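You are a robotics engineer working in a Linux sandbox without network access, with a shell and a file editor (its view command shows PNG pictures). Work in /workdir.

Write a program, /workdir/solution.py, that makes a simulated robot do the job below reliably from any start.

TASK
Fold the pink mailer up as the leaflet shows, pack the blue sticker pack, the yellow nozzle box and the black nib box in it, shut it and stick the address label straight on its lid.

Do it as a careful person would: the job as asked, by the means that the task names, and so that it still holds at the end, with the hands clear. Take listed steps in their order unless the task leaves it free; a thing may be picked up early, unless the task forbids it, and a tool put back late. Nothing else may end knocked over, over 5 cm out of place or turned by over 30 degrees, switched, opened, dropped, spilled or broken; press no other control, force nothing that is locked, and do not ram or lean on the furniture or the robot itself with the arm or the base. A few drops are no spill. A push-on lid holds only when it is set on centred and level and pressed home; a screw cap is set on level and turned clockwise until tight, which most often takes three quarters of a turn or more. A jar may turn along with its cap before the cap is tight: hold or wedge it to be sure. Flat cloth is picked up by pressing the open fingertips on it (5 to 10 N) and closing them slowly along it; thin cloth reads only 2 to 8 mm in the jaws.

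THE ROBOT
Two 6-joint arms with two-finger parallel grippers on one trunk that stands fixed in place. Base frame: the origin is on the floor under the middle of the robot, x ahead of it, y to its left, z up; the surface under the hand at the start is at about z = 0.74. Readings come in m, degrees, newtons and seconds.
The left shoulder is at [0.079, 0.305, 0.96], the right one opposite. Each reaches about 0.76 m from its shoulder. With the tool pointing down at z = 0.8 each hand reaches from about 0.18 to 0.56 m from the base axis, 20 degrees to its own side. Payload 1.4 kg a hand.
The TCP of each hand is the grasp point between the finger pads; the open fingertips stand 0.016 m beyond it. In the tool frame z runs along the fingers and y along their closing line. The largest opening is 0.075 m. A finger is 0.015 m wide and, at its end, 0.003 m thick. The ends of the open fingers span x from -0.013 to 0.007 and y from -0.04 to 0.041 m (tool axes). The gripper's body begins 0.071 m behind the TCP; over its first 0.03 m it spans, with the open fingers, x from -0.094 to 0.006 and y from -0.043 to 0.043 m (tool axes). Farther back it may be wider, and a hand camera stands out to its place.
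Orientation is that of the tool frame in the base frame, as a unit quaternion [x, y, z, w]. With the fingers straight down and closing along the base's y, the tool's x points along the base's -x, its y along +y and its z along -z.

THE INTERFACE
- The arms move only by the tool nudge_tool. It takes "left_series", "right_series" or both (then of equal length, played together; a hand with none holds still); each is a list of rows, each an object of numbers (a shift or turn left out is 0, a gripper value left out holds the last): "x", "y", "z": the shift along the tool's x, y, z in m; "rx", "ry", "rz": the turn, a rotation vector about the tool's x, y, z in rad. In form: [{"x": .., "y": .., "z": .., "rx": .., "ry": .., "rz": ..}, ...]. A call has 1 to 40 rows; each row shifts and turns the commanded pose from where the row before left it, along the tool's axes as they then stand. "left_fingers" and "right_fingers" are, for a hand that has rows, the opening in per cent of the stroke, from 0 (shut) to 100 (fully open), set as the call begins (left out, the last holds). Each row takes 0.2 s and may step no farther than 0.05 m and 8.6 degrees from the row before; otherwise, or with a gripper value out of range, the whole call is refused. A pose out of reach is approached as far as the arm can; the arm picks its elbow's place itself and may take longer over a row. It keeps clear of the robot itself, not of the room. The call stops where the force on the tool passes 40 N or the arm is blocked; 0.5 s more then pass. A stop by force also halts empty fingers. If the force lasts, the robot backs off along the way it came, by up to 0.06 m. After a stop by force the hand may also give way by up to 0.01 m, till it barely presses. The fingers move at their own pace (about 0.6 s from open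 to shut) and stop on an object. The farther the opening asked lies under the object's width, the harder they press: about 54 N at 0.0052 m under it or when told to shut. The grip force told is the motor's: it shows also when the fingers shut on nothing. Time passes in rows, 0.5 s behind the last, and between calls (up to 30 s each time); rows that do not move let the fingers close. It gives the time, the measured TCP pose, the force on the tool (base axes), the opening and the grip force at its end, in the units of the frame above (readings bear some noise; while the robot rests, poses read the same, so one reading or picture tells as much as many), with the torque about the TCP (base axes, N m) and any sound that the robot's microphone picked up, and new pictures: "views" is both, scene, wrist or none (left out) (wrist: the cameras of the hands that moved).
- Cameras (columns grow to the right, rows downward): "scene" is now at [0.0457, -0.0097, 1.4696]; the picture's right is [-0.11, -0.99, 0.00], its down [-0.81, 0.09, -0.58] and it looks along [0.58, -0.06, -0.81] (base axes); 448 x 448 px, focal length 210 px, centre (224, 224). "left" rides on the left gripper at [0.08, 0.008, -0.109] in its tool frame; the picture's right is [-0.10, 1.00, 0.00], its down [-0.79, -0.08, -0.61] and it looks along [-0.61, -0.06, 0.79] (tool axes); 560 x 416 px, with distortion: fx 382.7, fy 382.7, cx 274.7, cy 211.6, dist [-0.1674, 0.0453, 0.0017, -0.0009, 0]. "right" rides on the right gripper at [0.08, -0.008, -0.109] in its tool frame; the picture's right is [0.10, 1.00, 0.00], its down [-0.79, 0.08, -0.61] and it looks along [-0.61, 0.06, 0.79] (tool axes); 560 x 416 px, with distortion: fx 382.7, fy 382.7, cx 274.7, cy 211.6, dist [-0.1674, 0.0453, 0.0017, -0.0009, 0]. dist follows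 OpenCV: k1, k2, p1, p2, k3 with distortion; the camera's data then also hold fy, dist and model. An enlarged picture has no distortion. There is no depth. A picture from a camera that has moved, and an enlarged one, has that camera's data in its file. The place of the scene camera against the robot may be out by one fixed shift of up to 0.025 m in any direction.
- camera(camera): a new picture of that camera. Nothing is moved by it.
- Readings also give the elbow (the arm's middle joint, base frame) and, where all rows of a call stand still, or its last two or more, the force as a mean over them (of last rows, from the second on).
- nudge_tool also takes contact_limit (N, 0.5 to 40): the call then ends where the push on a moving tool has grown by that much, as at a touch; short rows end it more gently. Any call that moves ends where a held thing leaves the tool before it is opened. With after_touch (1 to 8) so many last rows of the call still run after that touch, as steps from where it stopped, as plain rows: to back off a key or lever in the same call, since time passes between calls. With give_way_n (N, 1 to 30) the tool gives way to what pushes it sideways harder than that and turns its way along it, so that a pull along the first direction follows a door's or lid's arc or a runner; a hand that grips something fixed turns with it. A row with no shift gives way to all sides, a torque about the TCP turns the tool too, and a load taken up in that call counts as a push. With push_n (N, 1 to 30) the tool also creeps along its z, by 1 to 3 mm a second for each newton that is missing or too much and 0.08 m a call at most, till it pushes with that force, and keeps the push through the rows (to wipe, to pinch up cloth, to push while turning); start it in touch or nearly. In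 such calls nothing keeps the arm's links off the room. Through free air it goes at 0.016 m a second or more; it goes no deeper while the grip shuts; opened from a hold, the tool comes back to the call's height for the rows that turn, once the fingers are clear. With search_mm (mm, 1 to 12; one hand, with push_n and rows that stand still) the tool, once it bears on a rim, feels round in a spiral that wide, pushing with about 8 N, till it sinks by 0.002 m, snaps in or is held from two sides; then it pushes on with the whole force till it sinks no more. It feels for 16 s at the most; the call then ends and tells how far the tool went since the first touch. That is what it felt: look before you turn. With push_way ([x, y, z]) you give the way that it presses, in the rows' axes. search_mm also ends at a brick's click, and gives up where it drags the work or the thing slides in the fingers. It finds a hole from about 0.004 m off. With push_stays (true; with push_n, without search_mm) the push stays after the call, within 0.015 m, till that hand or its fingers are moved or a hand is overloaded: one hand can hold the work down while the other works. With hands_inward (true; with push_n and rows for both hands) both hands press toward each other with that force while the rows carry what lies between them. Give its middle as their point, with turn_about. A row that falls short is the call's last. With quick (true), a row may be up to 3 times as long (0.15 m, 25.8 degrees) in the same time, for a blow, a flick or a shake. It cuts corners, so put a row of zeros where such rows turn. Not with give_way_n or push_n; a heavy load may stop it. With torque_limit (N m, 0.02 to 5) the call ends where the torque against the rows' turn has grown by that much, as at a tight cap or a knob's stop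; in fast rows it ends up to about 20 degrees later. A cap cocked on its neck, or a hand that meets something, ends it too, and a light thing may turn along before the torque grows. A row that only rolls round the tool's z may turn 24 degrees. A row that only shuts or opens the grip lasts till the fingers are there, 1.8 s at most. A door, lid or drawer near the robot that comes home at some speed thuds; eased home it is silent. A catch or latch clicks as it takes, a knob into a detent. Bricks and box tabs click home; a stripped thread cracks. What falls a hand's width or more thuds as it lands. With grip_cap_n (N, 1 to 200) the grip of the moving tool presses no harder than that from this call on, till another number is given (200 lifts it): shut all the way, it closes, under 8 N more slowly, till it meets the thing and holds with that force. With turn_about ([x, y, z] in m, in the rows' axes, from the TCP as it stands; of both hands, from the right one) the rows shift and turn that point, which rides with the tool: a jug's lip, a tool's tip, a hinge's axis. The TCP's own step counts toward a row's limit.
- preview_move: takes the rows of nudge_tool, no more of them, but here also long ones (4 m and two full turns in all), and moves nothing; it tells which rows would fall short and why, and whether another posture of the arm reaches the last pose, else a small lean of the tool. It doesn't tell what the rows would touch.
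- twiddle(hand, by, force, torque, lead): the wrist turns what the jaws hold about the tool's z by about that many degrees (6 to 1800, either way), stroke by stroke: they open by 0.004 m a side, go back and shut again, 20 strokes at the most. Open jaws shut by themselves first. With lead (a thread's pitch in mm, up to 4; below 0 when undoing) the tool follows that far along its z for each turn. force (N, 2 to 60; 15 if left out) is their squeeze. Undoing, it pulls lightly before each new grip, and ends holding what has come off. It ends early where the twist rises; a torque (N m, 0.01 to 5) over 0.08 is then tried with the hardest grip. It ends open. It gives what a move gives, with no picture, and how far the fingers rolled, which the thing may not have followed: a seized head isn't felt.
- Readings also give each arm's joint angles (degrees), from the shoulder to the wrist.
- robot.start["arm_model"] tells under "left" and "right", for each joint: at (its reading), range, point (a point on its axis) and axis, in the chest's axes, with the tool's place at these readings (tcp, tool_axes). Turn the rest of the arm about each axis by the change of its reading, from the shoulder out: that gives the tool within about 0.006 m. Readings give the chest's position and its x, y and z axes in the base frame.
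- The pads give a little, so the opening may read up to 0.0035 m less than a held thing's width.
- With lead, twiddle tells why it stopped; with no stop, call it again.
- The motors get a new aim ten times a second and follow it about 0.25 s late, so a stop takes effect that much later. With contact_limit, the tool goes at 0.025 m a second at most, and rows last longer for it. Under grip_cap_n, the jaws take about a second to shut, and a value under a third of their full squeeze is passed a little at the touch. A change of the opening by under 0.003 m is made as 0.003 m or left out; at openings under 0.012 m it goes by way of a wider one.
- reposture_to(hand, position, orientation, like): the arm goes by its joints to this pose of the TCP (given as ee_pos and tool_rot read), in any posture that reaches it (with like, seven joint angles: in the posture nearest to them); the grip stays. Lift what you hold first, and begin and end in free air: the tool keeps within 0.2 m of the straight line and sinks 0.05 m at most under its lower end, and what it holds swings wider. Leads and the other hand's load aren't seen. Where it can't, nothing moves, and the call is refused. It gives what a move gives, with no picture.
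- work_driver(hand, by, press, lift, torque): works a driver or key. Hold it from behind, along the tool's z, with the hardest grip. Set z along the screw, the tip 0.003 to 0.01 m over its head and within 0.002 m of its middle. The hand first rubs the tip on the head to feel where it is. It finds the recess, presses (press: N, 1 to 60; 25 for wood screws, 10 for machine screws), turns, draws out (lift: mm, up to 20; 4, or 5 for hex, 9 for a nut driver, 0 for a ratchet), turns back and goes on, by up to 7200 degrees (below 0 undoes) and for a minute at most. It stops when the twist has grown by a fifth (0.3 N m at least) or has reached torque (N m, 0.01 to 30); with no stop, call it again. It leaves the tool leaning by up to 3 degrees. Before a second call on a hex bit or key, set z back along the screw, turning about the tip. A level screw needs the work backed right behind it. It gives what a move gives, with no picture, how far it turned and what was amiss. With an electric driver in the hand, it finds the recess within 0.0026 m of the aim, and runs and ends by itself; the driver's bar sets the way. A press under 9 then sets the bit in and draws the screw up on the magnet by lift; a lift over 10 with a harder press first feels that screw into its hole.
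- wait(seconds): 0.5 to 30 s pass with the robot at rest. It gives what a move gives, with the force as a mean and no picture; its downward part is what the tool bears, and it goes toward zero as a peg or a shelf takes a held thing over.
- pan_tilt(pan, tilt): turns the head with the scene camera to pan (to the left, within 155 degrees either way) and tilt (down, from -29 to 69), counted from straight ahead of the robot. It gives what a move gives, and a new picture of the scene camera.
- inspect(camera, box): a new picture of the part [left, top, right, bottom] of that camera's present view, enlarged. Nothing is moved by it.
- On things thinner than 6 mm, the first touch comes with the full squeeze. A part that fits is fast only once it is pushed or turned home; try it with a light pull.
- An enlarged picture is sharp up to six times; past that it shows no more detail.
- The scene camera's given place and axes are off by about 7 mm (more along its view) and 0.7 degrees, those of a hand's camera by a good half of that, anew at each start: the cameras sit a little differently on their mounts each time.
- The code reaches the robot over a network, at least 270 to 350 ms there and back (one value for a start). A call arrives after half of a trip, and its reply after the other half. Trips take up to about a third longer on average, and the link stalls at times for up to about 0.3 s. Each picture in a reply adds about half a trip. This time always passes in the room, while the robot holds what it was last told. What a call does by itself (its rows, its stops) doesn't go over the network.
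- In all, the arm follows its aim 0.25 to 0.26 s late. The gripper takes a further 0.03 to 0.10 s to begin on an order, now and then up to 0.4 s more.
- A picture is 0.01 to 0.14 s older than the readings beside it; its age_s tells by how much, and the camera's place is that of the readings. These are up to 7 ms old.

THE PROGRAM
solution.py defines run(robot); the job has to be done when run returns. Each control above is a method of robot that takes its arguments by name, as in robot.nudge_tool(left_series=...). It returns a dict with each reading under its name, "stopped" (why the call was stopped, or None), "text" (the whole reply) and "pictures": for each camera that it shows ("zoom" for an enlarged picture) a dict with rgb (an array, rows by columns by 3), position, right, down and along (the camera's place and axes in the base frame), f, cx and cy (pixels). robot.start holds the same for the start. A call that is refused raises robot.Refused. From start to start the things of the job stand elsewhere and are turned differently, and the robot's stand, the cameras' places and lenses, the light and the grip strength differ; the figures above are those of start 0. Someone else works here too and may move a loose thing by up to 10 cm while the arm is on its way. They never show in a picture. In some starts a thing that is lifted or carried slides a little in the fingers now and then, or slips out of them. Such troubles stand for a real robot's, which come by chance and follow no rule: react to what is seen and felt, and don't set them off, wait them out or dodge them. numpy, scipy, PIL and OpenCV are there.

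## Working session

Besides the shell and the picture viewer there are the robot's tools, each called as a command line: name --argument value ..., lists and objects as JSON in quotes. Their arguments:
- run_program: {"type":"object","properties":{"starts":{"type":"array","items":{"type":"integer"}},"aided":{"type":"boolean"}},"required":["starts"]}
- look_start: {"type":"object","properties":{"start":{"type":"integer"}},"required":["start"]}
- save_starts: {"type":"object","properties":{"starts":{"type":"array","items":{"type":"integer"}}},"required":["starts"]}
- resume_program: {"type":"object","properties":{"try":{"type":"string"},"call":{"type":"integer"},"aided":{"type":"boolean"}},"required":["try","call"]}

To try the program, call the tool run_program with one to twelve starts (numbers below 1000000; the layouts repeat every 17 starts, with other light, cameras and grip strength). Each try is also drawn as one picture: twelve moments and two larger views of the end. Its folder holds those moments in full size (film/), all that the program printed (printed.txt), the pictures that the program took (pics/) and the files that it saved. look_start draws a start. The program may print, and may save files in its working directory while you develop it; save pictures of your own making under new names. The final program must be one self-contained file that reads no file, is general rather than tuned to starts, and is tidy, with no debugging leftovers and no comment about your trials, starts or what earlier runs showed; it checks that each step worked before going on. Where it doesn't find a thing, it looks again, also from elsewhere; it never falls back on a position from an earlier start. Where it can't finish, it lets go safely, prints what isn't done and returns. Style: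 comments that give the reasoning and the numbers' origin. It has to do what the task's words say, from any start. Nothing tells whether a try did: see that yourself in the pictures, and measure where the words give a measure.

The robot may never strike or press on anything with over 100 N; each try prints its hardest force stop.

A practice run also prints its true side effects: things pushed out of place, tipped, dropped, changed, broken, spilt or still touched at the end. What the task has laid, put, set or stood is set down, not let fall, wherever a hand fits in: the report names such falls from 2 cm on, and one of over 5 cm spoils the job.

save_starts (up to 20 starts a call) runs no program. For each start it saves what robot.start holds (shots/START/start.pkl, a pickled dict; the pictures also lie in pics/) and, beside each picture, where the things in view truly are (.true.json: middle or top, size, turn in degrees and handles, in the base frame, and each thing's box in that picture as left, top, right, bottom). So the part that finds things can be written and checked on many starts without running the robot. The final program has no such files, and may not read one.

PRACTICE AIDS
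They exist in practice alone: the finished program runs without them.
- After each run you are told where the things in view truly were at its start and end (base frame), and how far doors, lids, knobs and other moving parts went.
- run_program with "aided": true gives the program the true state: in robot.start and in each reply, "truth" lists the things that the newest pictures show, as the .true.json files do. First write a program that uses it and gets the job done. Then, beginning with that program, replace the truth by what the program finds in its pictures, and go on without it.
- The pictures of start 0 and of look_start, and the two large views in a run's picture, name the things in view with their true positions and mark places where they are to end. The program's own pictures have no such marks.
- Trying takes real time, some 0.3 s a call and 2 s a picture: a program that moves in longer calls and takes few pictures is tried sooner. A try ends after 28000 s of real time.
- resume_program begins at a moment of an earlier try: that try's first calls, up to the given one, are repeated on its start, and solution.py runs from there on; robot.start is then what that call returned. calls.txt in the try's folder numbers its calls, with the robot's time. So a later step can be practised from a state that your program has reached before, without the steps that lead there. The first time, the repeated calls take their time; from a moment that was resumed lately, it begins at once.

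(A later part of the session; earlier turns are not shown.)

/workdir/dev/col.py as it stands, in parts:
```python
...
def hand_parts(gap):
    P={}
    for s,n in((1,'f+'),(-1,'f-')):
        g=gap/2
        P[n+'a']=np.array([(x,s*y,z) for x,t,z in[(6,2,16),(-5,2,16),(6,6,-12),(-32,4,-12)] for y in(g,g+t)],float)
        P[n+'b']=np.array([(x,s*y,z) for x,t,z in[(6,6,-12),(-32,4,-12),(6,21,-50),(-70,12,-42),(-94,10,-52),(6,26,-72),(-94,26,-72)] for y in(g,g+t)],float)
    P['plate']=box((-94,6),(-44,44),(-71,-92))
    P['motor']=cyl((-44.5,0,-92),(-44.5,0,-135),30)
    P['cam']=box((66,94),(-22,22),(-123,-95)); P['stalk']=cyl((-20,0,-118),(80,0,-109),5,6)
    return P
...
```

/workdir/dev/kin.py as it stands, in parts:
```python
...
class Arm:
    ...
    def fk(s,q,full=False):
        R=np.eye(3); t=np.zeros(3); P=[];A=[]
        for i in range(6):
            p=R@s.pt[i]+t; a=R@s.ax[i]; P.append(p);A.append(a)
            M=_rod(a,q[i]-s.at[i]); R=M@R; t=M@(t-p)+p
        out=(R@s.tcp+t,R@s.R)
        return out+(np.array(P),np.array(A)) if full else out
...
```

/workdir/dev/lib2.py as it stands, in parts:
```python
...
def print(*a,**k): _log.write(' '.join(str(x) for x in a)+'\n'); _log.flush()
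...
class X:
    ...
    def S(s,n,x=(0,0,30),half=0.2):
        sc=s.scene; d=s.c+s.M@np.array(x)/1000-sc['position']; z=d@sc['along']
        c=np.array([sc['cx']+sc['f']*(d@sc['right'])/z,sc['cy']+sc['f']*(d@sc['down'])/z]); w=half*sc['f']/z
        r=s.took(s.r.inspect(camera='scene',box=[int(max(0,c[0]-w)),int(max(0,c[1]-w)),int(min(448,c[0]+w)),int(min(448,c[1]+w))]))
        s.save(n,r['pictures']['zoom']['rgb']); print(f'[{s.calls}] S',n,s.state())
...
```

View /workdir/pics/a.png

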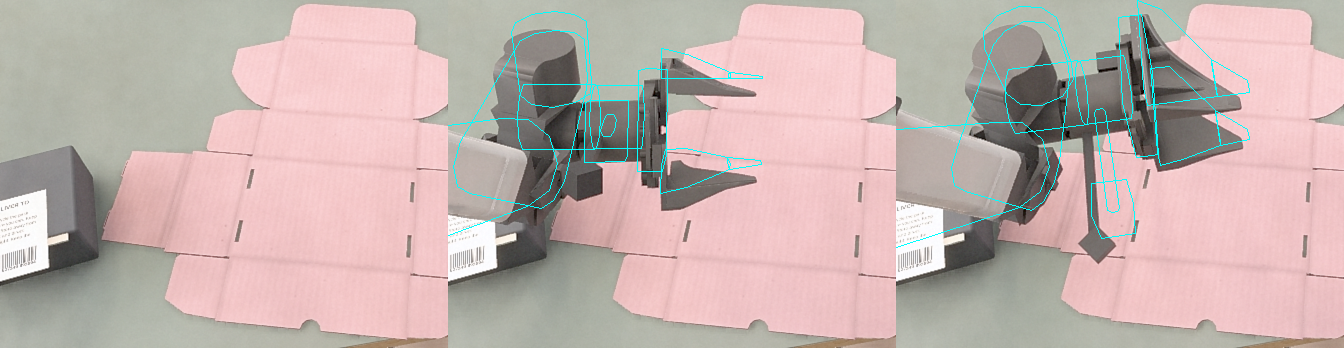

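```bash
cd /workdir && sed -i "s/P\['cam'\]=box((66,94),(-22,22),(-123,-95)); P\['stalk'\]=cyl((-20,0,-118),(80,0,-109),5,6)/P['cam']=box((72,106),(-22,22),(-138,-103)); P['stalk']=cyl((-20,0,-124),(85,0,-120),5,6)/" dev/col.py && cat > dev/cal.py <<'E'
import sys; sys.path.insert(0,'dev')
import pickle,numpy as np,cv2
from scipy.spatial.transform import Rotation as Rot
from scipy.optimize import least_squares
from scipy.ndimage import map_coordinates
from kin import *
np.set_printoptions(precision=1,suppress=True,linewidth=200)
SEG=[((15,-135),(98,-135)),((104,-134),(133,-131)),((138,-129.4),(157,-118.4)),((159.5,-115),(159.5,-72)),((162,-65),(172,-65)),((183,-61),(247,-58)),((249.4,-56),(249.4,-50)),((249.4,-17),(249.4,17)),((247,58),(183,61)),
 ((159.5,72),(159.5,115)),((157,118.4),(138,129.4)),((154.5,192),(154.5,230)),((152,232.8),(96,251.8)),((87.7,263),(87.7,303)),((65,325.5),(0,325.5))]
P=[];N=[]
for a,b in SEG:
    a=np.array(a);b=np.array(b);L=np.linalg.norm(b-a);d=(b-a)/L
    for t in np.arange(0,L,4):
        for s in(1,-1): P.append((a+d*t)*[s,1]); N.append(np.array([d[1],-d[0]])*[s,1])
P=np.c_[P,np.full(len(P),3)];N=np.c_[N,np.zeros(len(P))]
def proj(p,X):
    d=X-p['position']; z=d@p['along']; x=d@p['right']/z; y=d@p['down']/z; r=x*x+y*y; ok=(z>0.03)&(r<1.2)
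    if 'dist' in p:
        k1,k2,p1,p2,_=p['dist']; f=1+k1*r+k2*r*r; x,y=x*f+2*p1*x*y+p2*(r+2*x*x),y*f+p1*(r+2*y*y)+2*p2*x*y
    return np.c_[p['cx']+p['f']*x,p['cy']+p.get('fy',p['f'])*y]-0.5,ok
def moved(p,x,c):
    R=Rot.from_rotvec(x[3:]).as_matrix(); q=dict(p)
    for k in('right','down','along'): q[k]=R@p[k]
    q['position']=c+R@(p['position']-c)+x[:3]; return q
def fit(p,c,M,tip):
    rgb=cv2.GaussianBlur(p['rgb'].astype('f4'),(0,0),0.8); S=rgb.sum(2); m=(rgb[...,0]+rgb[...,2]-2*rgb[...,1])/(S+30); G=rgb[...,0]
    X=c+P@M.T/1000; Nw=N@M.T; x=np.zeros(6); H,W=S.shape
    for rad in(40,25,12,6,4,4):
        q=moved(p,x,tip); uv,ok=proj(q,X); t=proj(q,X+0.001*np.cross([0,0,1],Nw))[0]-uv; t/=np.linalg.norm(t,axis=1)[:,None]; n=np.c_[t[:,1],-t[:,0]]
        n*=np.sign(((proj(q,X+0.001*Nw)[0]-uv)*n).sum(1))[:,None]
        s=np.arange(-rad,rad+.1,.5); at=lambda im,o:map_coordinates(im,[uv[:,1,None]+n[:,1,None]*(s+o),uv[:,0,None]+n[:,0,None]*(s+o)],order=1)
        g=at(G,-1)-at(G,1); good=(at(m,-3)>0.06)&(at(m,5)<0.03)&(at(S,7)>200); g=g*good; j=g.argmax(1)
        ok&=(g.max(1)>12)&(uv>8).all(1)&(uv<[W-8,H-8]).all(1); tg=uv+n*s[j][:,None]
        f=lambda x:np.r_[((proj(moved(p,x,tip),X[ok])[0]-tg[ok])*n[ok]).sum(1),x[:3]/0.01,x[3:]/0.06]
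        r=least_squares(f,x,loss='cauchy',f_scale=max(rad/6,.7),x_scale=[.01]*3+[.05]*3); x=r.x
    C=np.linalg.inv(r.jac.T@r.jac)
    return x,ok.sum(),np.median(abs(r.fun[:-6])),np.sqrt(np.diag(C))
if __name__=='__main__':
  for run in sys.argv[1:]:
    keep,st=pickle.load(open(f'runs/{run}/keep.pkl','rb')); t=[t for t in st['truth'] if t['name']=='pink mailer'][0]
    c=np.array(t['centre']);c[2]=.74;M=Rot.from_euler('z',t['yaw'],degrees=True).as_matrix()
    for k in keep:
        p={a:(np.array(b) if isinstance(b,list) else b) for a,b in k['pic'].items()}; h=k['h']
        tt=[t for t in k['r']['truth'] if t['name']=='pink mailer']
        if tt: c=np.array(tt[0]['centre']);c[2]=.74;M=Rot.from_euler('z',tt[0]['yaw'],degrees=True).as_matrix()
        R=Rot.from_quat(k['r'][h+'_tool_rot']).as_matrix(); tip=np.array(k['r'][h+'_ee_pos'])+R[:,2]*.016
        x,n,e,sd=fit(p,c,M,tip)
        print(h[0],(M.T@(tip-c)*1000).round().astype(int),'dtip',M.T@x[:3]*1000,'drot',np.degrees(M.T@x[3:]),'tool',R.T@x[:3]*1000,np.degrees(R.T@x[3:]),n,round(e,2),round(sd[:3].max()*1000,1))
E
python3 dev/cal.py 019_start24 019_start41 | cut -c1-130
```

```text
l [-89 -58 130] dtip [ 5.8  6.7 -5. ] drot [ 2.8  0.3 -4.4] tool [-6.7 -5.8  5. ] [-0.3 -2.8  4.4] 123 0.01 1.2
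l [-89 -58  60] dtip [ 6.6  7.8 -3.3] drot [ 2.3  0.4 -4.1] tool [-7.8 -6.6  3.3] [-0.4 -2.3  4.1] 39 0.02 2.7
l [-160  -59   98] dtip [ 5.5  6.  -4.6] drot [ 3.9  1.3 -3.9] tool [-6.  -3.7  6.2] [-1.3 -2.4  5. ] 119 0.03 1.0
l [-89  38  99] dtip [7.8 4.6 3.8] drot [ 2.2  2.4 -3.2] tool [-5.7 -7.8 -1.4] [-0.9 -2.1  4. ] 122 0.05 1.1
l [-99  46  78] dtip [  19.3 -132.5   -1.7] drot [14.9 -2.7 12.4] tool [132.3 -19.2  -7.9] [  1.8 -14.8 -12.7] 69 1.63 4.6
l [-89 -82 102] dtip [  4.4  -7.6 -36.7] drot [ 4.  -7.7 -2. ] tool [-4.1 -8.7 36.5] [-4.  -7.8  1.8] 99 0.5 10.3
l [-89 -82 102] dtip [13.5  3.4  3.3] drot [ 2.3  1.5 -3.8] tool [-13.6   4.3  -2. ] [-2.2  0.4  4.1] 115 0.03 1.8
l [-88 -12 103] dtip [ 9.3  5.8 -1.2] drot [ 4.5  1.3 -3.4] tool [-9.3 -1.1  5.9] [-2.3 -0.7  5.3] 136 0.07 1.4
l [-21 -53 123] dtip [ 7.9  5.7 -5.3] drot [ 5.4  1.2 -2.7] tool [-5.6 -2.5  9.3] [-1.1 -2.4  5.6] 106 0.01 2.0
l [-89 -52 134] dtip [ 4.5  7.  -4.3] drot [ 2.8  0.5 -4.2] tool [-6.9 -4.4  4.6] [-0.3 -2.7  4.3] 130 0.06 1.1
l [-84 -33   4] dtip [ 6.3  7.2 -4. ] drot [ 2.6  0.7 -4.2] tool [-7.  -6.3  4.4] [-0.5 -2.6  4.3] 39 0.08 1.9
l [-85 -33   2] dtip [ 7.2  7.4 -2.1] drot [ 2.7  0.4 -4.3] tool [-7.3 -7.2  2.4] [-0.3 -2.7  4.4] 39 0.11 1.6
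l [-80 -34   2] dtip [ 1.6  9.2 -3.3] drot [ 3.1  0.9 -4.2] tool [-9.1 -1.5  3.6] [-0.8 -3.   4.3] 40 0.15 1.3
l [-84 -30   2] dtip [ 6.4  5.1 -2.5] drot [ 2.4  0.6 -4.5] tool [-5.  -6.4  2.7] [-0.4 -2.4  4.5] 39 0.07 1.8
l [-84 -37   1] dtip [ 5.8 11.8 -2.4] drot [ 3.8  0.2 -4.1] tool [-11.7  -5.8   2.7] [-0.2 -3.8  4.1] 43 0.15 1.2
r [ 92 -57 132] dtip [-1.6 -0.9  2.3] drot [3.3 0.2 0.6] tool [ 0.9  1.6 -2.3] [-0.2 -3.3 -0.6] 142 0.01 0.6
r [ 91 -59  62] dtip [-1.   0.6  3.3] drot [3.1 0.3 0.3] tool [-0.6  1.  -3.3] [-0.3 -3.1 -0.3] 57 0.04 0.8
r [160 -58 100] dtip [ 1.7 -0.7  1.7] drot [ 3.2 -0.7  0.1] tool [ 0.7 -1.  -2.2] [ 0.7 -3.  -1.2] 144 0.03 0.6
r [ 93  39 101] dtip [-2.9 -4.7  8.1] drot [ 2.8  0.2 -0.2] tool [ 0.8  2.9 -9.3] [-0.  -2.8  0.2] 133 0.01 1.0
r [102  61  80] dtip [-1.1 -0.7  4.5] drot [ 3.  -0.4  0.2] tool [ 0.7  1.1 -4.5] [ 0.4 -3.  -0.2] 106 0.03 1.2
r [ 92 -90 100] dtip [2.2 2.2 4. ] drot [2.3 1.9 0.4] tool [ 2.2 -2.2 -4. ] [ 2.3 -2.  -0.4] 76 0.11 9.7
r [ 91 -89 100] dtip [-3.1 -2.1  4.8] drot [2.8 2.  0.4] tool [-3.1  0.8 -5.2] [ 2.8 -2.1  0.1] 101 0.01 3.6
r [ 90 -19 100] dtip [ 1.5 -0.6  3.7] drot [ 3.2 -0.2 -0.3] tool [ 0.1  0.8 -3.9] [ 2.2 -2.  -1.3] 122 0.02 1.0
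r [ 22 -59 121] dtip [ 1.  -2.   2.2] drot [ 3.1 -0.2 -0.7] tool [ 2.   0.6 -2.3] [ 0.2 -2.8 -1.5] 92 0.01 2.0
r [ 91 -58 130] dtip [-1.  -0.4  2.1] drot [3.3 0.4 0.3] tool [ 0.4  1.  -2.1] [-0.4 -3.3 -0.3] 142 0.01 0.6
r [ 88 -44   2] dtip [-0.9  1.   2.9] drot [3.5 0.5 0.6] tool [-1.   0.8 -2.9] [-0.5 -3.5 -0.6] 47 0.04 1.6
r [ 88 -44   1] dtip [-1.7  1.   4.1] drot [3.4 0.6 0.6] tool [-1.   1.7 -4.1] [-0.6 -3.4 -0.6] 47 0.03 2.2
r [ 85 -46   1] dtip [1.6 2.4 3.6] drot [3.6 0.2 0.6] tool [-2.4 -1.6 -3.6] [-0.1 -3.6 -0.5] 46 0.04 2.3
r [ 88 -42   1] dtip [-2.  -1.4  4.7] drot [3.  0.6 0.8] tool [ 1.4  1.9 -4.8] [-0.6 -3.  -0.8] 49 0.12 1.6
r [ 90 -50   0] dtip [-3.6  6.7  4.1] drot [4.4 1.1 0.4] tool [-6.7  3.5 -4.3] [-1.1 -4.4 -0.4] 48 0.04 1.6
l [-90 -62 130] dtip [ 5.7 -3.2  1.3] drot [ 2.8  1.3 -4.9] tool [ 3.1 -5.7 -1.3] [-1.2 -2.8  4.9] 146 0.05 0.6
l [-90 -59  61] dtip [ 6.2 -3.1  2.9] drot [ 2.3  1.3 -5. ] tool [ 3.1 -6.2 -2.9] [-1.2 -2.3  5. ] 58 0.01 1.2
l [-160  -60  100] dtip [ 3.  -4.2  1.5] drot [ 3.9  2.2 -4.6] tool [ 4.2 -3.4 -0.4] [-2.1 -2.2  5.6] 145 0.02 0.7
l [-89  38 101] dtip [ 7.  -6.5  5.2] drot [ 2.2  3.3 -3.5] tool [ 3.7 -7.  -7.4] [-1.5 -2.2  4.6] 131 0.04 1.1
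l [-98  51  83] dtip [10.4  8.5 18.9] drot [ 5.6  1.2 -4.5] tool [-10.2 -10.4 -18.1] [-0.8 -5.6  4.6] 111 0.04 1.1
l [-89 -87 100] dtip [ -9.5 -13.7 -53.2] drot [  5.7 -11.9  -1.8] tool [  9.8 -14.5  53. ] [ -5.7 -11.9   1.6] 96 0.59 4.0
l [-89 -86 100] dtip [ 1.2 -0.2  5. ] drot [ 3.   1.  -4.2] tool [-1.3  1.2 -4.8] [-3.  -0.1  4.4] 115 0.13 2.9
l [-89 -16 101] dtip [-0.5 -2.5  0.7] drot [ 5.1  1.8 -3.6] tool [ 1.8 -1.7 -0.9] [-3.1 -0.6  5.7] 133 0.01 1.1
l [-21 -58 120] dtip [ 2.2 -4.4 -0.1] drot [ 5.6  1.9 -3.1] tool [ 4.3 -1.7  1.4] [-1.9 -2.3  6. ] 118 0.03 1.1
l [-90 -56 130] dtip [ 4.5 -2.8  1.3] drot [ 2.8  1.3 -4.7] tool [ 2.7 -4.5 -1.3] [-1.2 -2.7  4.7] 137 0.03 0.7
l [-84 -40   3] dtip [ 5.  -2.1  1.9] drot [ 2.9  1.2 -5. ] tool [ 2.1 -5.  -1.9] [-1.1 -2.9  5.1] 46 0.05 2.1
l [-85 -39   1] dtip [ 6.2 -2.3  3.4] drot [ 2.9  1.1 -5.1] tool [ 2.2 -6.2 -3.5] [-1.  -2.9  5.2] 47 0.05 2.0
l [-81 -41   2] dtip [ 2.  -0.2  3.2] drot [ 3.2  1.6 -4.8] tool [ 0.2 -2.1 -3.1] [-1.5 -3.2  4.9] 46 0.01 2.0
l [-86 -38   2] dtip [ 6.3 -3.6  3. ] drot [ 2.8  1.2 -5.3] tool [ 3.5 -6.4 -3.1] [-1.1 -2.7  5.3] 46 0.01 1.9
l [-86 -46   0] dtip [6.5 4.7 4.2] drot [ 4.2  0.8 -4.9] tool [-4.7 -6.5 -4.2] [-0.8 -4.2  4.9] 47 0.02 2.1
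r [ 90 -61 130] dtip [-5.7  4.9 -4.6] drot [3.8 0.2 0.3] tool [-5.   5.7  4.6] [-0.2 -3.8 -0.3] 95 0.04 0.8
r [ 89 -60  61] dtip [-5.8  5.5 -1.9] drot [3.3 0.3 0.1] tool [-5.6  5.8  1.9] [-0.3 -3.3 -0.1] 44 0.05 2.5
r [159 -60 100] dtip [-3.3  5.3 -2.7] drot [ 3.7 -0.7 -0.3] tool [-5.3  2.2  3.7] [ 0.7 -3.6 -1. ] 154 0.02 0.5
r [91 39 99] dtip [-6.3  2.7  4.8] drot [ 3.3  0.1 -0.5] tool [-4.5  6.3 -3.2] [ 0.1 -3.3  0.5] 129 0.01 1.1
r [101  60  81] dtip [-5.   4.7 -1.5] drot [ 3.5 -0.5  0. ] tool [-4.7  5.   1.5] [ 0.4 -3.5  0. ] 107 0.02 1.1
r [ 90 -90 100] dtip [-5.3 -0.8  2.1] drot [2.4 1.6 0.4] tool [-5.3  0.8 -2.1] [ 2.4 -1.6 -0.4] 84 0.07 7.9
r [ 90 -90 101] dtip [-9.8 -3.6  0.7] drot [3.  2.  0.3] tool [-9.8  3.2 -1.6] [ 3.  -2.   0.2] 118 0.23 2.1
r [ 91 -19 101] dtip [-6.4  1.5  1.9] drot [ 3.6  0.3 -0.7] tool [-5.7  3.5  1.5] [ 2.3 -2.6 -1.2] 125 0.13 1.9
r [ 19 -59 120] dtip [-5.3  3.9  1. ] drot [ 3.4 -0.4 -1.1] tool [-3.9  4.7  2.6] [ 0.4 -3.3 -1.3] 99 0.02 2.3
r [ 90 -58 131] dtip [-4.9  5.  -4.3] drot [3.8 0.3 0.2] tool [-5.   4.9  4.3] [-0.3 -3.8 -0.2] 152 0.01 0.6
r [ 85 -44   2] dtip [-4.8  6.3 -3.1] drot [4.  0.4 0.5] tool [-6.2  4.9  3.1] [-0.4 -4.  -0.5] 40 0.02 1.6
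r [ 86 -44   1] dtip [-5.8  6.2 -1.8] drot [3.9 0.6 0.5] tool [-6.2  5.8  1.8] [-0.6 -3.9 -0.5] 40 0.05 1.5
r [ 83 -45   1] dtip [-2.4  7.3 -2.5] drot [4.1 0.1 0.4] tool [-7.4  2.3  2.5] [-0.1 -4.1 -0.5] 40 0.04 1.6
r [ 86 -41   1] dtip [-5.8  3.5 -1.6] drot [3.5 0.5 0.7] tool [-3.5  5.8  1.6] [-0.5 -3.5 -0.6] 40 0.03 1.5
r [ 88 -50   0] dtip [-7.7 11.8 -1.2] drot [4.7 1.  0.2] tool [-11.9   7.7   0.9] [-1.  -4.7 -0.1] 40 0.04 1.5
```

```bash
cd /workdir && cat > dev/cal2.py <<'E'
import sys; sys.path.insert(0,'dev')
from cal import *
import cal
def fit2(p,c,M,tip):
    x,n,e,sd=fit(p,c,M,tip); return x,n,e,sd
for run in sys.argv[1:]:
  keep,st=pickle.load(open(f'runs/{run}/keep.pkl','rb'))
  for h in('left','right'):
    A=Arm(st,h); D=[]
    for i,k in enumerate([k for k in keep if k['h']==h][:12]):
        p={a:(np.array(b) if isinstance(b,list) else b) for a,b in k['pic'].items()}
        tt=[t for t in k['r']['truth'] if t['name']=='pink mailer']
        if tt: c=np.array(tt[0]['centre']);c[2]=.74;M=Rot.from_euler('z',tt[0]['yaw'],degrees=True).as_matrix()
        R=Rot.from_quat(k['r'][h+'_tool_rot']).as_matrix(); tip=np.array(k['r'][h+'_ee_pos'])+R[:,2]*.016
        x,n,e,sd=fit(p,c,M,tip)
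        if e<0.15 and abs(x[:3]).max()<0.015 and sd[:3].max()<0.004: D.append((np.radians(k['r'][h+'_joint angles'])[[0,1,3,4,5,6]],R,tip,x,sd,i))
    def model(y,q,R,tip):
        _,_,P,Ax=A.fk(q,True); w=Ax.T@y[:6]+R@y[9:12]; return np.r_[np.cross(Ax,tip-P).T@y[:6]+R@y[6:9]+y[12:15],w]
    for name,pr in (('joints+cam',np.r_[[.05]*6,[.004]*3,[.01]*3,[1e-5]*3]),('+base',np.r_[[.05]*6,[.004]*3,[.01]*3,[.01]*3])):
        f=lambda y:np.r_[np.concatenate([(model(y,*d[:3])-d[3])/np.hypot(d[4],[.0007]*3+[.002]*3) for d in D]),y/pr]
        y=least_squares(f,np.zeros(15),x_scale=pr).x
        r=np.array([model(y,*d[:3])-d[3] for d in D])
        print(run,h,name,'dq',np.degrees(y[:6]),'cam',y[6:9]*1e3,np.degrees(y[9:12]),'base',y[12:]*1e3,'rms',np.sqrt((r[:,:3]**2).mean(0))*1e3,np.degrees(np.sqrt((r[:,3:]**2).mean(0))))
    print('   ',[(d[5],round(np.linalg.norm(e[:3])*1e3,1)) for d,e in zip(D,r)])
k=keep[0]; print({a:b for a,b in k['pic'].items() if a!='rgb'})
E
python3 dev/cal2.py 019_start24 019_start41 | sed 's/np.float64//g'
```

```text
019_start24 left joints+cam dq [ 1.3 -1.1  1.8 -3.   1.3 -2.9] cam [-3.7 -1.7  2.4] [-0.2 -0.2  0.1] base [-0. -0. -0.] rms [1.1 1.3 1.4] [0.5 0.4 0.2]
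019_start24 left +base dq [-0.1 -0.4  0.5 -2.2  1.6 -4.2] cam [-4.2 -2.4  1.2] [ 0.3 -0.1  0.2] base [-9.2 -8.4 -1.7] rms [0.9 0.9 1.1] [0.2 0.2 0.1]
    [(0, (1.6)), (1, (0.7)), (2, (1.3)), (3, (2.9)), (6, (2.1)), (7, (1.2)), (8, (0.1)), (9, (2.5)), (10, (1.3)), (11, (0.9))]
019_start24 right joints+cam dq [ 0.8 -1.9  2.5 -3.   1.6  0.4] cam [ 1.6 -0.  -3.7] [ 0.3 -0.3  0. ] base [-0.  0. -0.] rms [1.3 1.3 1.1] [0.2 0.2 0.2]
019_start24 right +base dq [ 0.3 -1.3  0.9 -2.   1.8 -0.1] cam [ 0.2 -0.  -4.2] [ 0.1 -0.2  0. ] base [-7.2  2.  -3.2] rms [0.7 0.9 0.6] [0.2 0.2 0.2]
    [(0, (0.5)), (1, (1.1)), (2, (1.3)), (3, (2.7)), (4, (0.9)), (6, (1.1)), (7, (0.7)), (8, (0.7)), (9, (0.8)), (10, (1.8)), (11, (0.9))]
019_start41 left joints+cam dq [ 1.1 -1.3  2.1 -3.   1.4 -3.6] cam [ 5.5 -3.9 -3.6] [-0.8 -0.3  0.2] base [-0. -0. -0.] rms [1.  1.1 0.8] [0.3 0.3 0.2]
019_start41 left +base dq [ 0.1 -0.9  0.8 -2.   1.8 -4.5] cam [ 4.9 -4.3 -4.2] [-0.4 -0.2  0.2] base [-7.1 -5.6 -2.7] rms [0.8 0.6 0.8] [0.2 0.2 0.2]
    [(0, (0.9)), (1, (0.8)), (2, (1.2)), (3, (2.4)), (6, (0.9)), (7, (0.9)), (8, (1.1)), (9, (1.5)), (10, (1.4)), (11, (0.5))]
019_start41 right joints+cam dq [ 0.5 -1.3  1.7 -2.9  1.6  0.3] cam [0.2 3.4 1.5] [ 0.3 -0.7 -0. ] base [-0.  0. -0.] rms [1.1 1.  1.4] [0.2 0.2 0.2]
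019_start41 right +base dq [ 0.1 -0.9  0.5 -2.1  1.8 -0. ] cam [-5.4  3.3 -0.1] [ 0.2 -0.6 -0.1] base [-9.4  3.  -4.2] rms [0.6 0.8 0.9] [0.2 0.2 0.2]
    [(0, (1.3)), (1, (1.3)), (2, (1.2)), (3, (1.8)), (4, (1.2)), (7, (1.1)), (8, (0.8)), (9, (1.3)), (10, (1.7)), (11, (1.1))]
{'position': array([0.3, 0.1, 1. ]), 'right': array([ 0.4,  0.9, -0. ]), 'down': array([ 0.7, -0.3,  0.6]), 'along': array([ 0.6, -0.2, -0.8]), 'f': 382.7, 'cx': 274.7, 'cy': 211.6, 'fy': 382.7, 'dist': array([-0.2,  0. ,  0. , -0. ,  0. ]), 'model': 'radial', 'age_s': 0.047}
```

```bash
cd /workdir
for r in 017_start11 017_start28 017_start45; do echo == $r; cut -c1-150 runs/$r/log.txt | head -22; done; echo; cut -c1-140 runs/016_start45/log.txt | head -12
```

```text
== 017_start11
[7] touch [ -39.4 -147.5   -0. ] [-1. -1.  7.] [11. 44.  3.]  | 0,0,-0 y0 t0
[9] drag [ -39.5 -147.5   -0. ] [-1. -0.  7.] [ 9. 28.  3.]  | -2,-9,-0 y0 t0
[10] pre [ -39.5 -144.5    0.3] [-3. -8.  1.] [ 9. 28.  3.]  | -2,-9,-0 y0 t0
[12] 0 [ -39.4 -144.2    0.5] [-3. -9. -0.] [ 9. 28.  3.]  | -2,-9,-0 y0 t0
[13] 1 [ -39.5 -144.1    1.3] [-1. -7. -1.] [ 9. 28.  3.]  | -2,-9,-0 y0 t0
[14] 2 [ -39.4 -143.9    2.3] [-1. -7. -2.] [ 9. 28.  3.] fwall=2 | -2,-9,-0 y0 t0
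[16] 3 [ -39.7 -143.9    3.6] [ 2. -5. -3.] [ 9. 28.  3.] fwall=2 | -2,-9,-0 y0 t0
[17] 5 [ -39.9 -143.6    6.6] [ 0. -8. -3.] [ 9. 28.  3.] fwall=5 | -2,-9,-0 y0 t0
[18] 8 [ -39.7 -143.3   10. ] [-0. -7. -3.] [ 9. 28.  3.] fwall=8 | -2,-9,-0 y0 t0
[20] 12 [ -40.1 -142.7   14.2] [ 1. -5. -3.] [ 9. 28.  3.] fwall=11 | -2,-9,1 y0 t0
[21] 16 [ -39.7 -141.7   19.3] [-0. -7. -4.] [ 9. 28.  3.] fwall=13 | -2,-9,1 y0 t1
[22] 22 [ -30.7 -111.7   29. ] [ 0. -0. -2.] [ 9. 24.  3.]  | -2,-13,-0 y0 t0
[23] 30 [ -30.5 -106.    37.7] [ 1. -0. -2.] [ 9. 24.  3.]  | -2,-14,-0 y0 t0
[24] 40 [-30.5 -99.9  47.6] [ 3.  2. -1.] [ 9. 23.  3.]  | -2,-14,-0 y0 t0
[25] 50 [-31.3 -95.6  55.4] [ 1.  0. -1.] [ 9. 23.  3.]  | -2,-14,-0 y0 t0
[26] 60 [-32.5 -89.2  61.7] [-1. -1.  0.] [ 9. 23.  3.]  | -2,-14,-0 y0 t0
== 017_start28
[7] touch [ -38.4 -147.4    0. ] [-2. -0.  3.] [12. 43.  1.]  | 0,0,-0 y0 t0
[9] skim [ -36.3 -134.8    1.5] [ 0. -4. -1.] [12. 43.  1.]  | 0,0,-0 y0 t0
[10] skim [ -37.5 -130.     1.2] [ -3. -11.   2.] [12. 46.  1.]  | -1,3,-0 y-1 t0
[11] skim [ -39.7 -126.9    1.5] [ -3. -12.   0.] [13. 48.  2.]  | -1,5,-0 y-2 t0
[12] skim [ -41.9 -123.9    1.5] [ -2. -12.   0.] [13. 49.  1.]  | -2,8,-0 y-3 t0
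[14] 0 [ -42.2 -124.     1.1] [ 2. -9.  2.] [13. 49.  1.]  | -2,8,-0 y-3 t0
[15] 1 [ -41.9 -123.7    1.5] [  0. -10.  -2.] [13. 49.  1.]  | -2,8,-0 y-3 t0
[16] 2 [ -42.  -123.4    2.5] [  0. -10.  -2.] [13. 49.  1.]  | -2,8,-0 y-3 t0
[18] 3 [ -42.  -123.6    3.3] [ -1. -10.  -3.] [13. 49.  1.] fwall=2 | -2,8,-0 y-3 t0
[19] 5 [ -41.9 -123.4    6.1] [ -1. -10.  -3.] [13. 49.  1.] fwall=4 | -2,8,-0 y-3 t0
[20] 8 [ -41.9 -122.9    9.7] [ 2. -8. -3.] [13. 49.  1.] fwall=7 | -2,8,-0 y-3 t0
[22] 12 [ -42.  -122.2   13.9] [-0. -9. -4.] [13. 49.  1.] fwall=10 | -2,8,-0 y-3 t0
[23] 16 [-30.1 -83.6  23.9] [ 0.  0. -2.] [13. 49.  2.]  | -2,8,-0 y-3 t0
[24] 22 [-29.  -78.1  31.1] [ 0.  1. -2.] [13. 49.  2.]  | -2,8,-0 y-3 t0
[25] 30 [-30.4 -75.1  38.9] [-0. -1. -2.] [13. 49.  2.]  | -2,8,-0 y-3 t0
[26] 40 [-31.1 -72.   47.9] [ 0. -0. -1.] [13. 49.  2.]  | -2,8,-0 y-3 t0
[27] 50 [-32.6 -67.8  56. ] [-1. -1. -1.] [13. 49.  2.]  | -2,8,-0 y-3 t0
[28] 60 [-34.  -63.6  61.4] [ 0. -2. -1.] [13. 49.  2.]  | -2,8,-0 y-3 t0
== 017_start45
[7] touch [ -41.1 -149.9   -0.3] [ 1. -2.  6.] [12. 42.  2.]  | 0,0,-0 y0 t0
[9] skim [ -31.1 -119.     6.3] [-1. -3.  1.] [12. 42.  2.]  | 0,0,-0 y0 t0
[10] skim [-22.4 -82.8  10.8] [-2. -3.  2.] [12. 42.  2.]  | 0,0,-0 y0 t0
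[11] skim [-18.5 -50.1  10.8] [-6. -6.  4.] [12. 42.  2.]  | 0,0,-0 y0 t0
[12] skim [-23.4 -23.9  11.9] [ -7. -10.   5.] [12. 42.  2.]  | 0,0,-0 y0 t0
  !! left hand out of reach, approached as far as the arm can: row 5 (row 5: the arm would meet the other arm; short by 0.004 m and 0.0 degrees)
[14] 0 [-24.4 -24.4  11.4] [ -7. -16.   9.] [12. 42.  2.]  | 0,0,-0 y0 t0
  !! left hand out of reach, approached as far as the arm can: row 6 (row 6: the arm would meet the other arm; short by 0.003 m and 0.0 degrees)
[15] 1 [-24.4 -24.2  11.1] [ -7. -16.  11.] [12. 42.  2.]  | 0,0,-0 y0 t0
  !! left hand out of reach, approached as far as the arm can: row 2 (row 2: the arm would meet the other arm; short by 0.003 m and 0.0 degrees)
[16] 2 [-24.4 -24.1  11.1] [ -6. -16.  11.] [12. 42.  2.]  | 0,0,-0 y0 t0
  !! left hand out of reach, approached as far as the arm can: row 4 (row 4: the arm would meet the other arm; short by 0.003 m and 0.0 degrees)
[18] 3 [-24.3 -24.   11.1] [ -6. -14.  12.] [12. 42.  2.]  | 0,0,-0 y0 t0
  !! left hand out of reach, approached as far as the arm can: row 1 (row 1: the arm would meet the other arm; short by 0.003 m and 0.0 degrees)
[19] 5 [-24.3 -24.   11. ] [ -6. -15.  11.] [12. 42.  2.]  | 0,1,-0 y0 t0
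  !! left hand out of reach, approached as far as the arm can: row 1 (row 1: the arm would meet the other arm; short by 0.003 m and 0.0 degrees)
[20] 8 [-24.3 -24.   11. ] [ -6. -15.  11.] [12. 42.  2.]  | 0,1,-0 y0 t0
  !! left hand out of reach, approached as far as the arm can: row 2 (row 2: the arm would meet the other arm; short by 0.003 m and 0.0 degrees)
[22] 12 [-24.3 -23.9  11. ] [ -5. -15.  12.] [12. 42.  2.]  | 0,1,-0 y0 t0
  !! left hand out of reach, approached as far as the arm can: row 2 (row 2: the arm would meet the other arm; short by 0.003 m and 0.0 degrees)
[23] 16 [-24.2 -23.8  11. ] [ -5. -14.  11.] [12. 42.  2.]  | 0,1,-0 y0 t0
  !! left hand out of reach, approached as far as the arm can: row 2 (row 2: the arm would meet the other arm; short by 0.003 m and 0.0 degrees)

[5] hold l[-3 -2  2]F[-1 -1 23]g0  | 0,0,-0 y0 t0
[8] touch r[261   0   0]F[ 2 -2  6]g74 l[-3 -2  2]F[-2  0 23]g0  | 0,0,-0 y0 t0
[9] edge r[246   2   1]F[ 7 -5  2]g75  | 0,0,-0 y0 t0
[10] pre r[245   2   1]F[ 8 -2  3]g75 l[-3 -2  2]F[-1  0 23]g0  | 0,0,-0 y0 t0
[11] 25 r[240   2  30]F[ 7  1 -1]g75 l[-3 -2  2]F[-1  0 23]g0 Rin=11 Rtop=11 | 0,0,-0 y0 t0
[12] 50 r[223   2  55]F[ 8 -2  3]g75 l[-3 -2  2]F[-1  1 22]g0 Rin=32 Rtop=16 | 0,0,-0 y0 t0
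[13] 75 r[196   2  69]F[ 6 -5  6]g74 l[-3 -2  2]F[-3  0 23]g0 Rin=63 Rtop=12 | 0,0,-0 y0 t0
[14] S up Rin=63 Rtop=12 | 0,0,-0 y0 t0
[20] rel r[259   0  17]F[ 1 -1  2]g74 Rin=30 Rtop=2 | 0,0,-0 y0 t0
[21] flat r[135  -1   7]F[ 2 -3  9]g74 Rin=154 Rtop=26 | 0,0,-0 y0 t0
[22] rel r[230   0 102]F[ 0  0 -2]g74 Rin=83 Rtop=10 | 0,0,-0 y0 t0
[23] S end Rin=83 Rtop=10 | 0,0,-0 y0 t0
```

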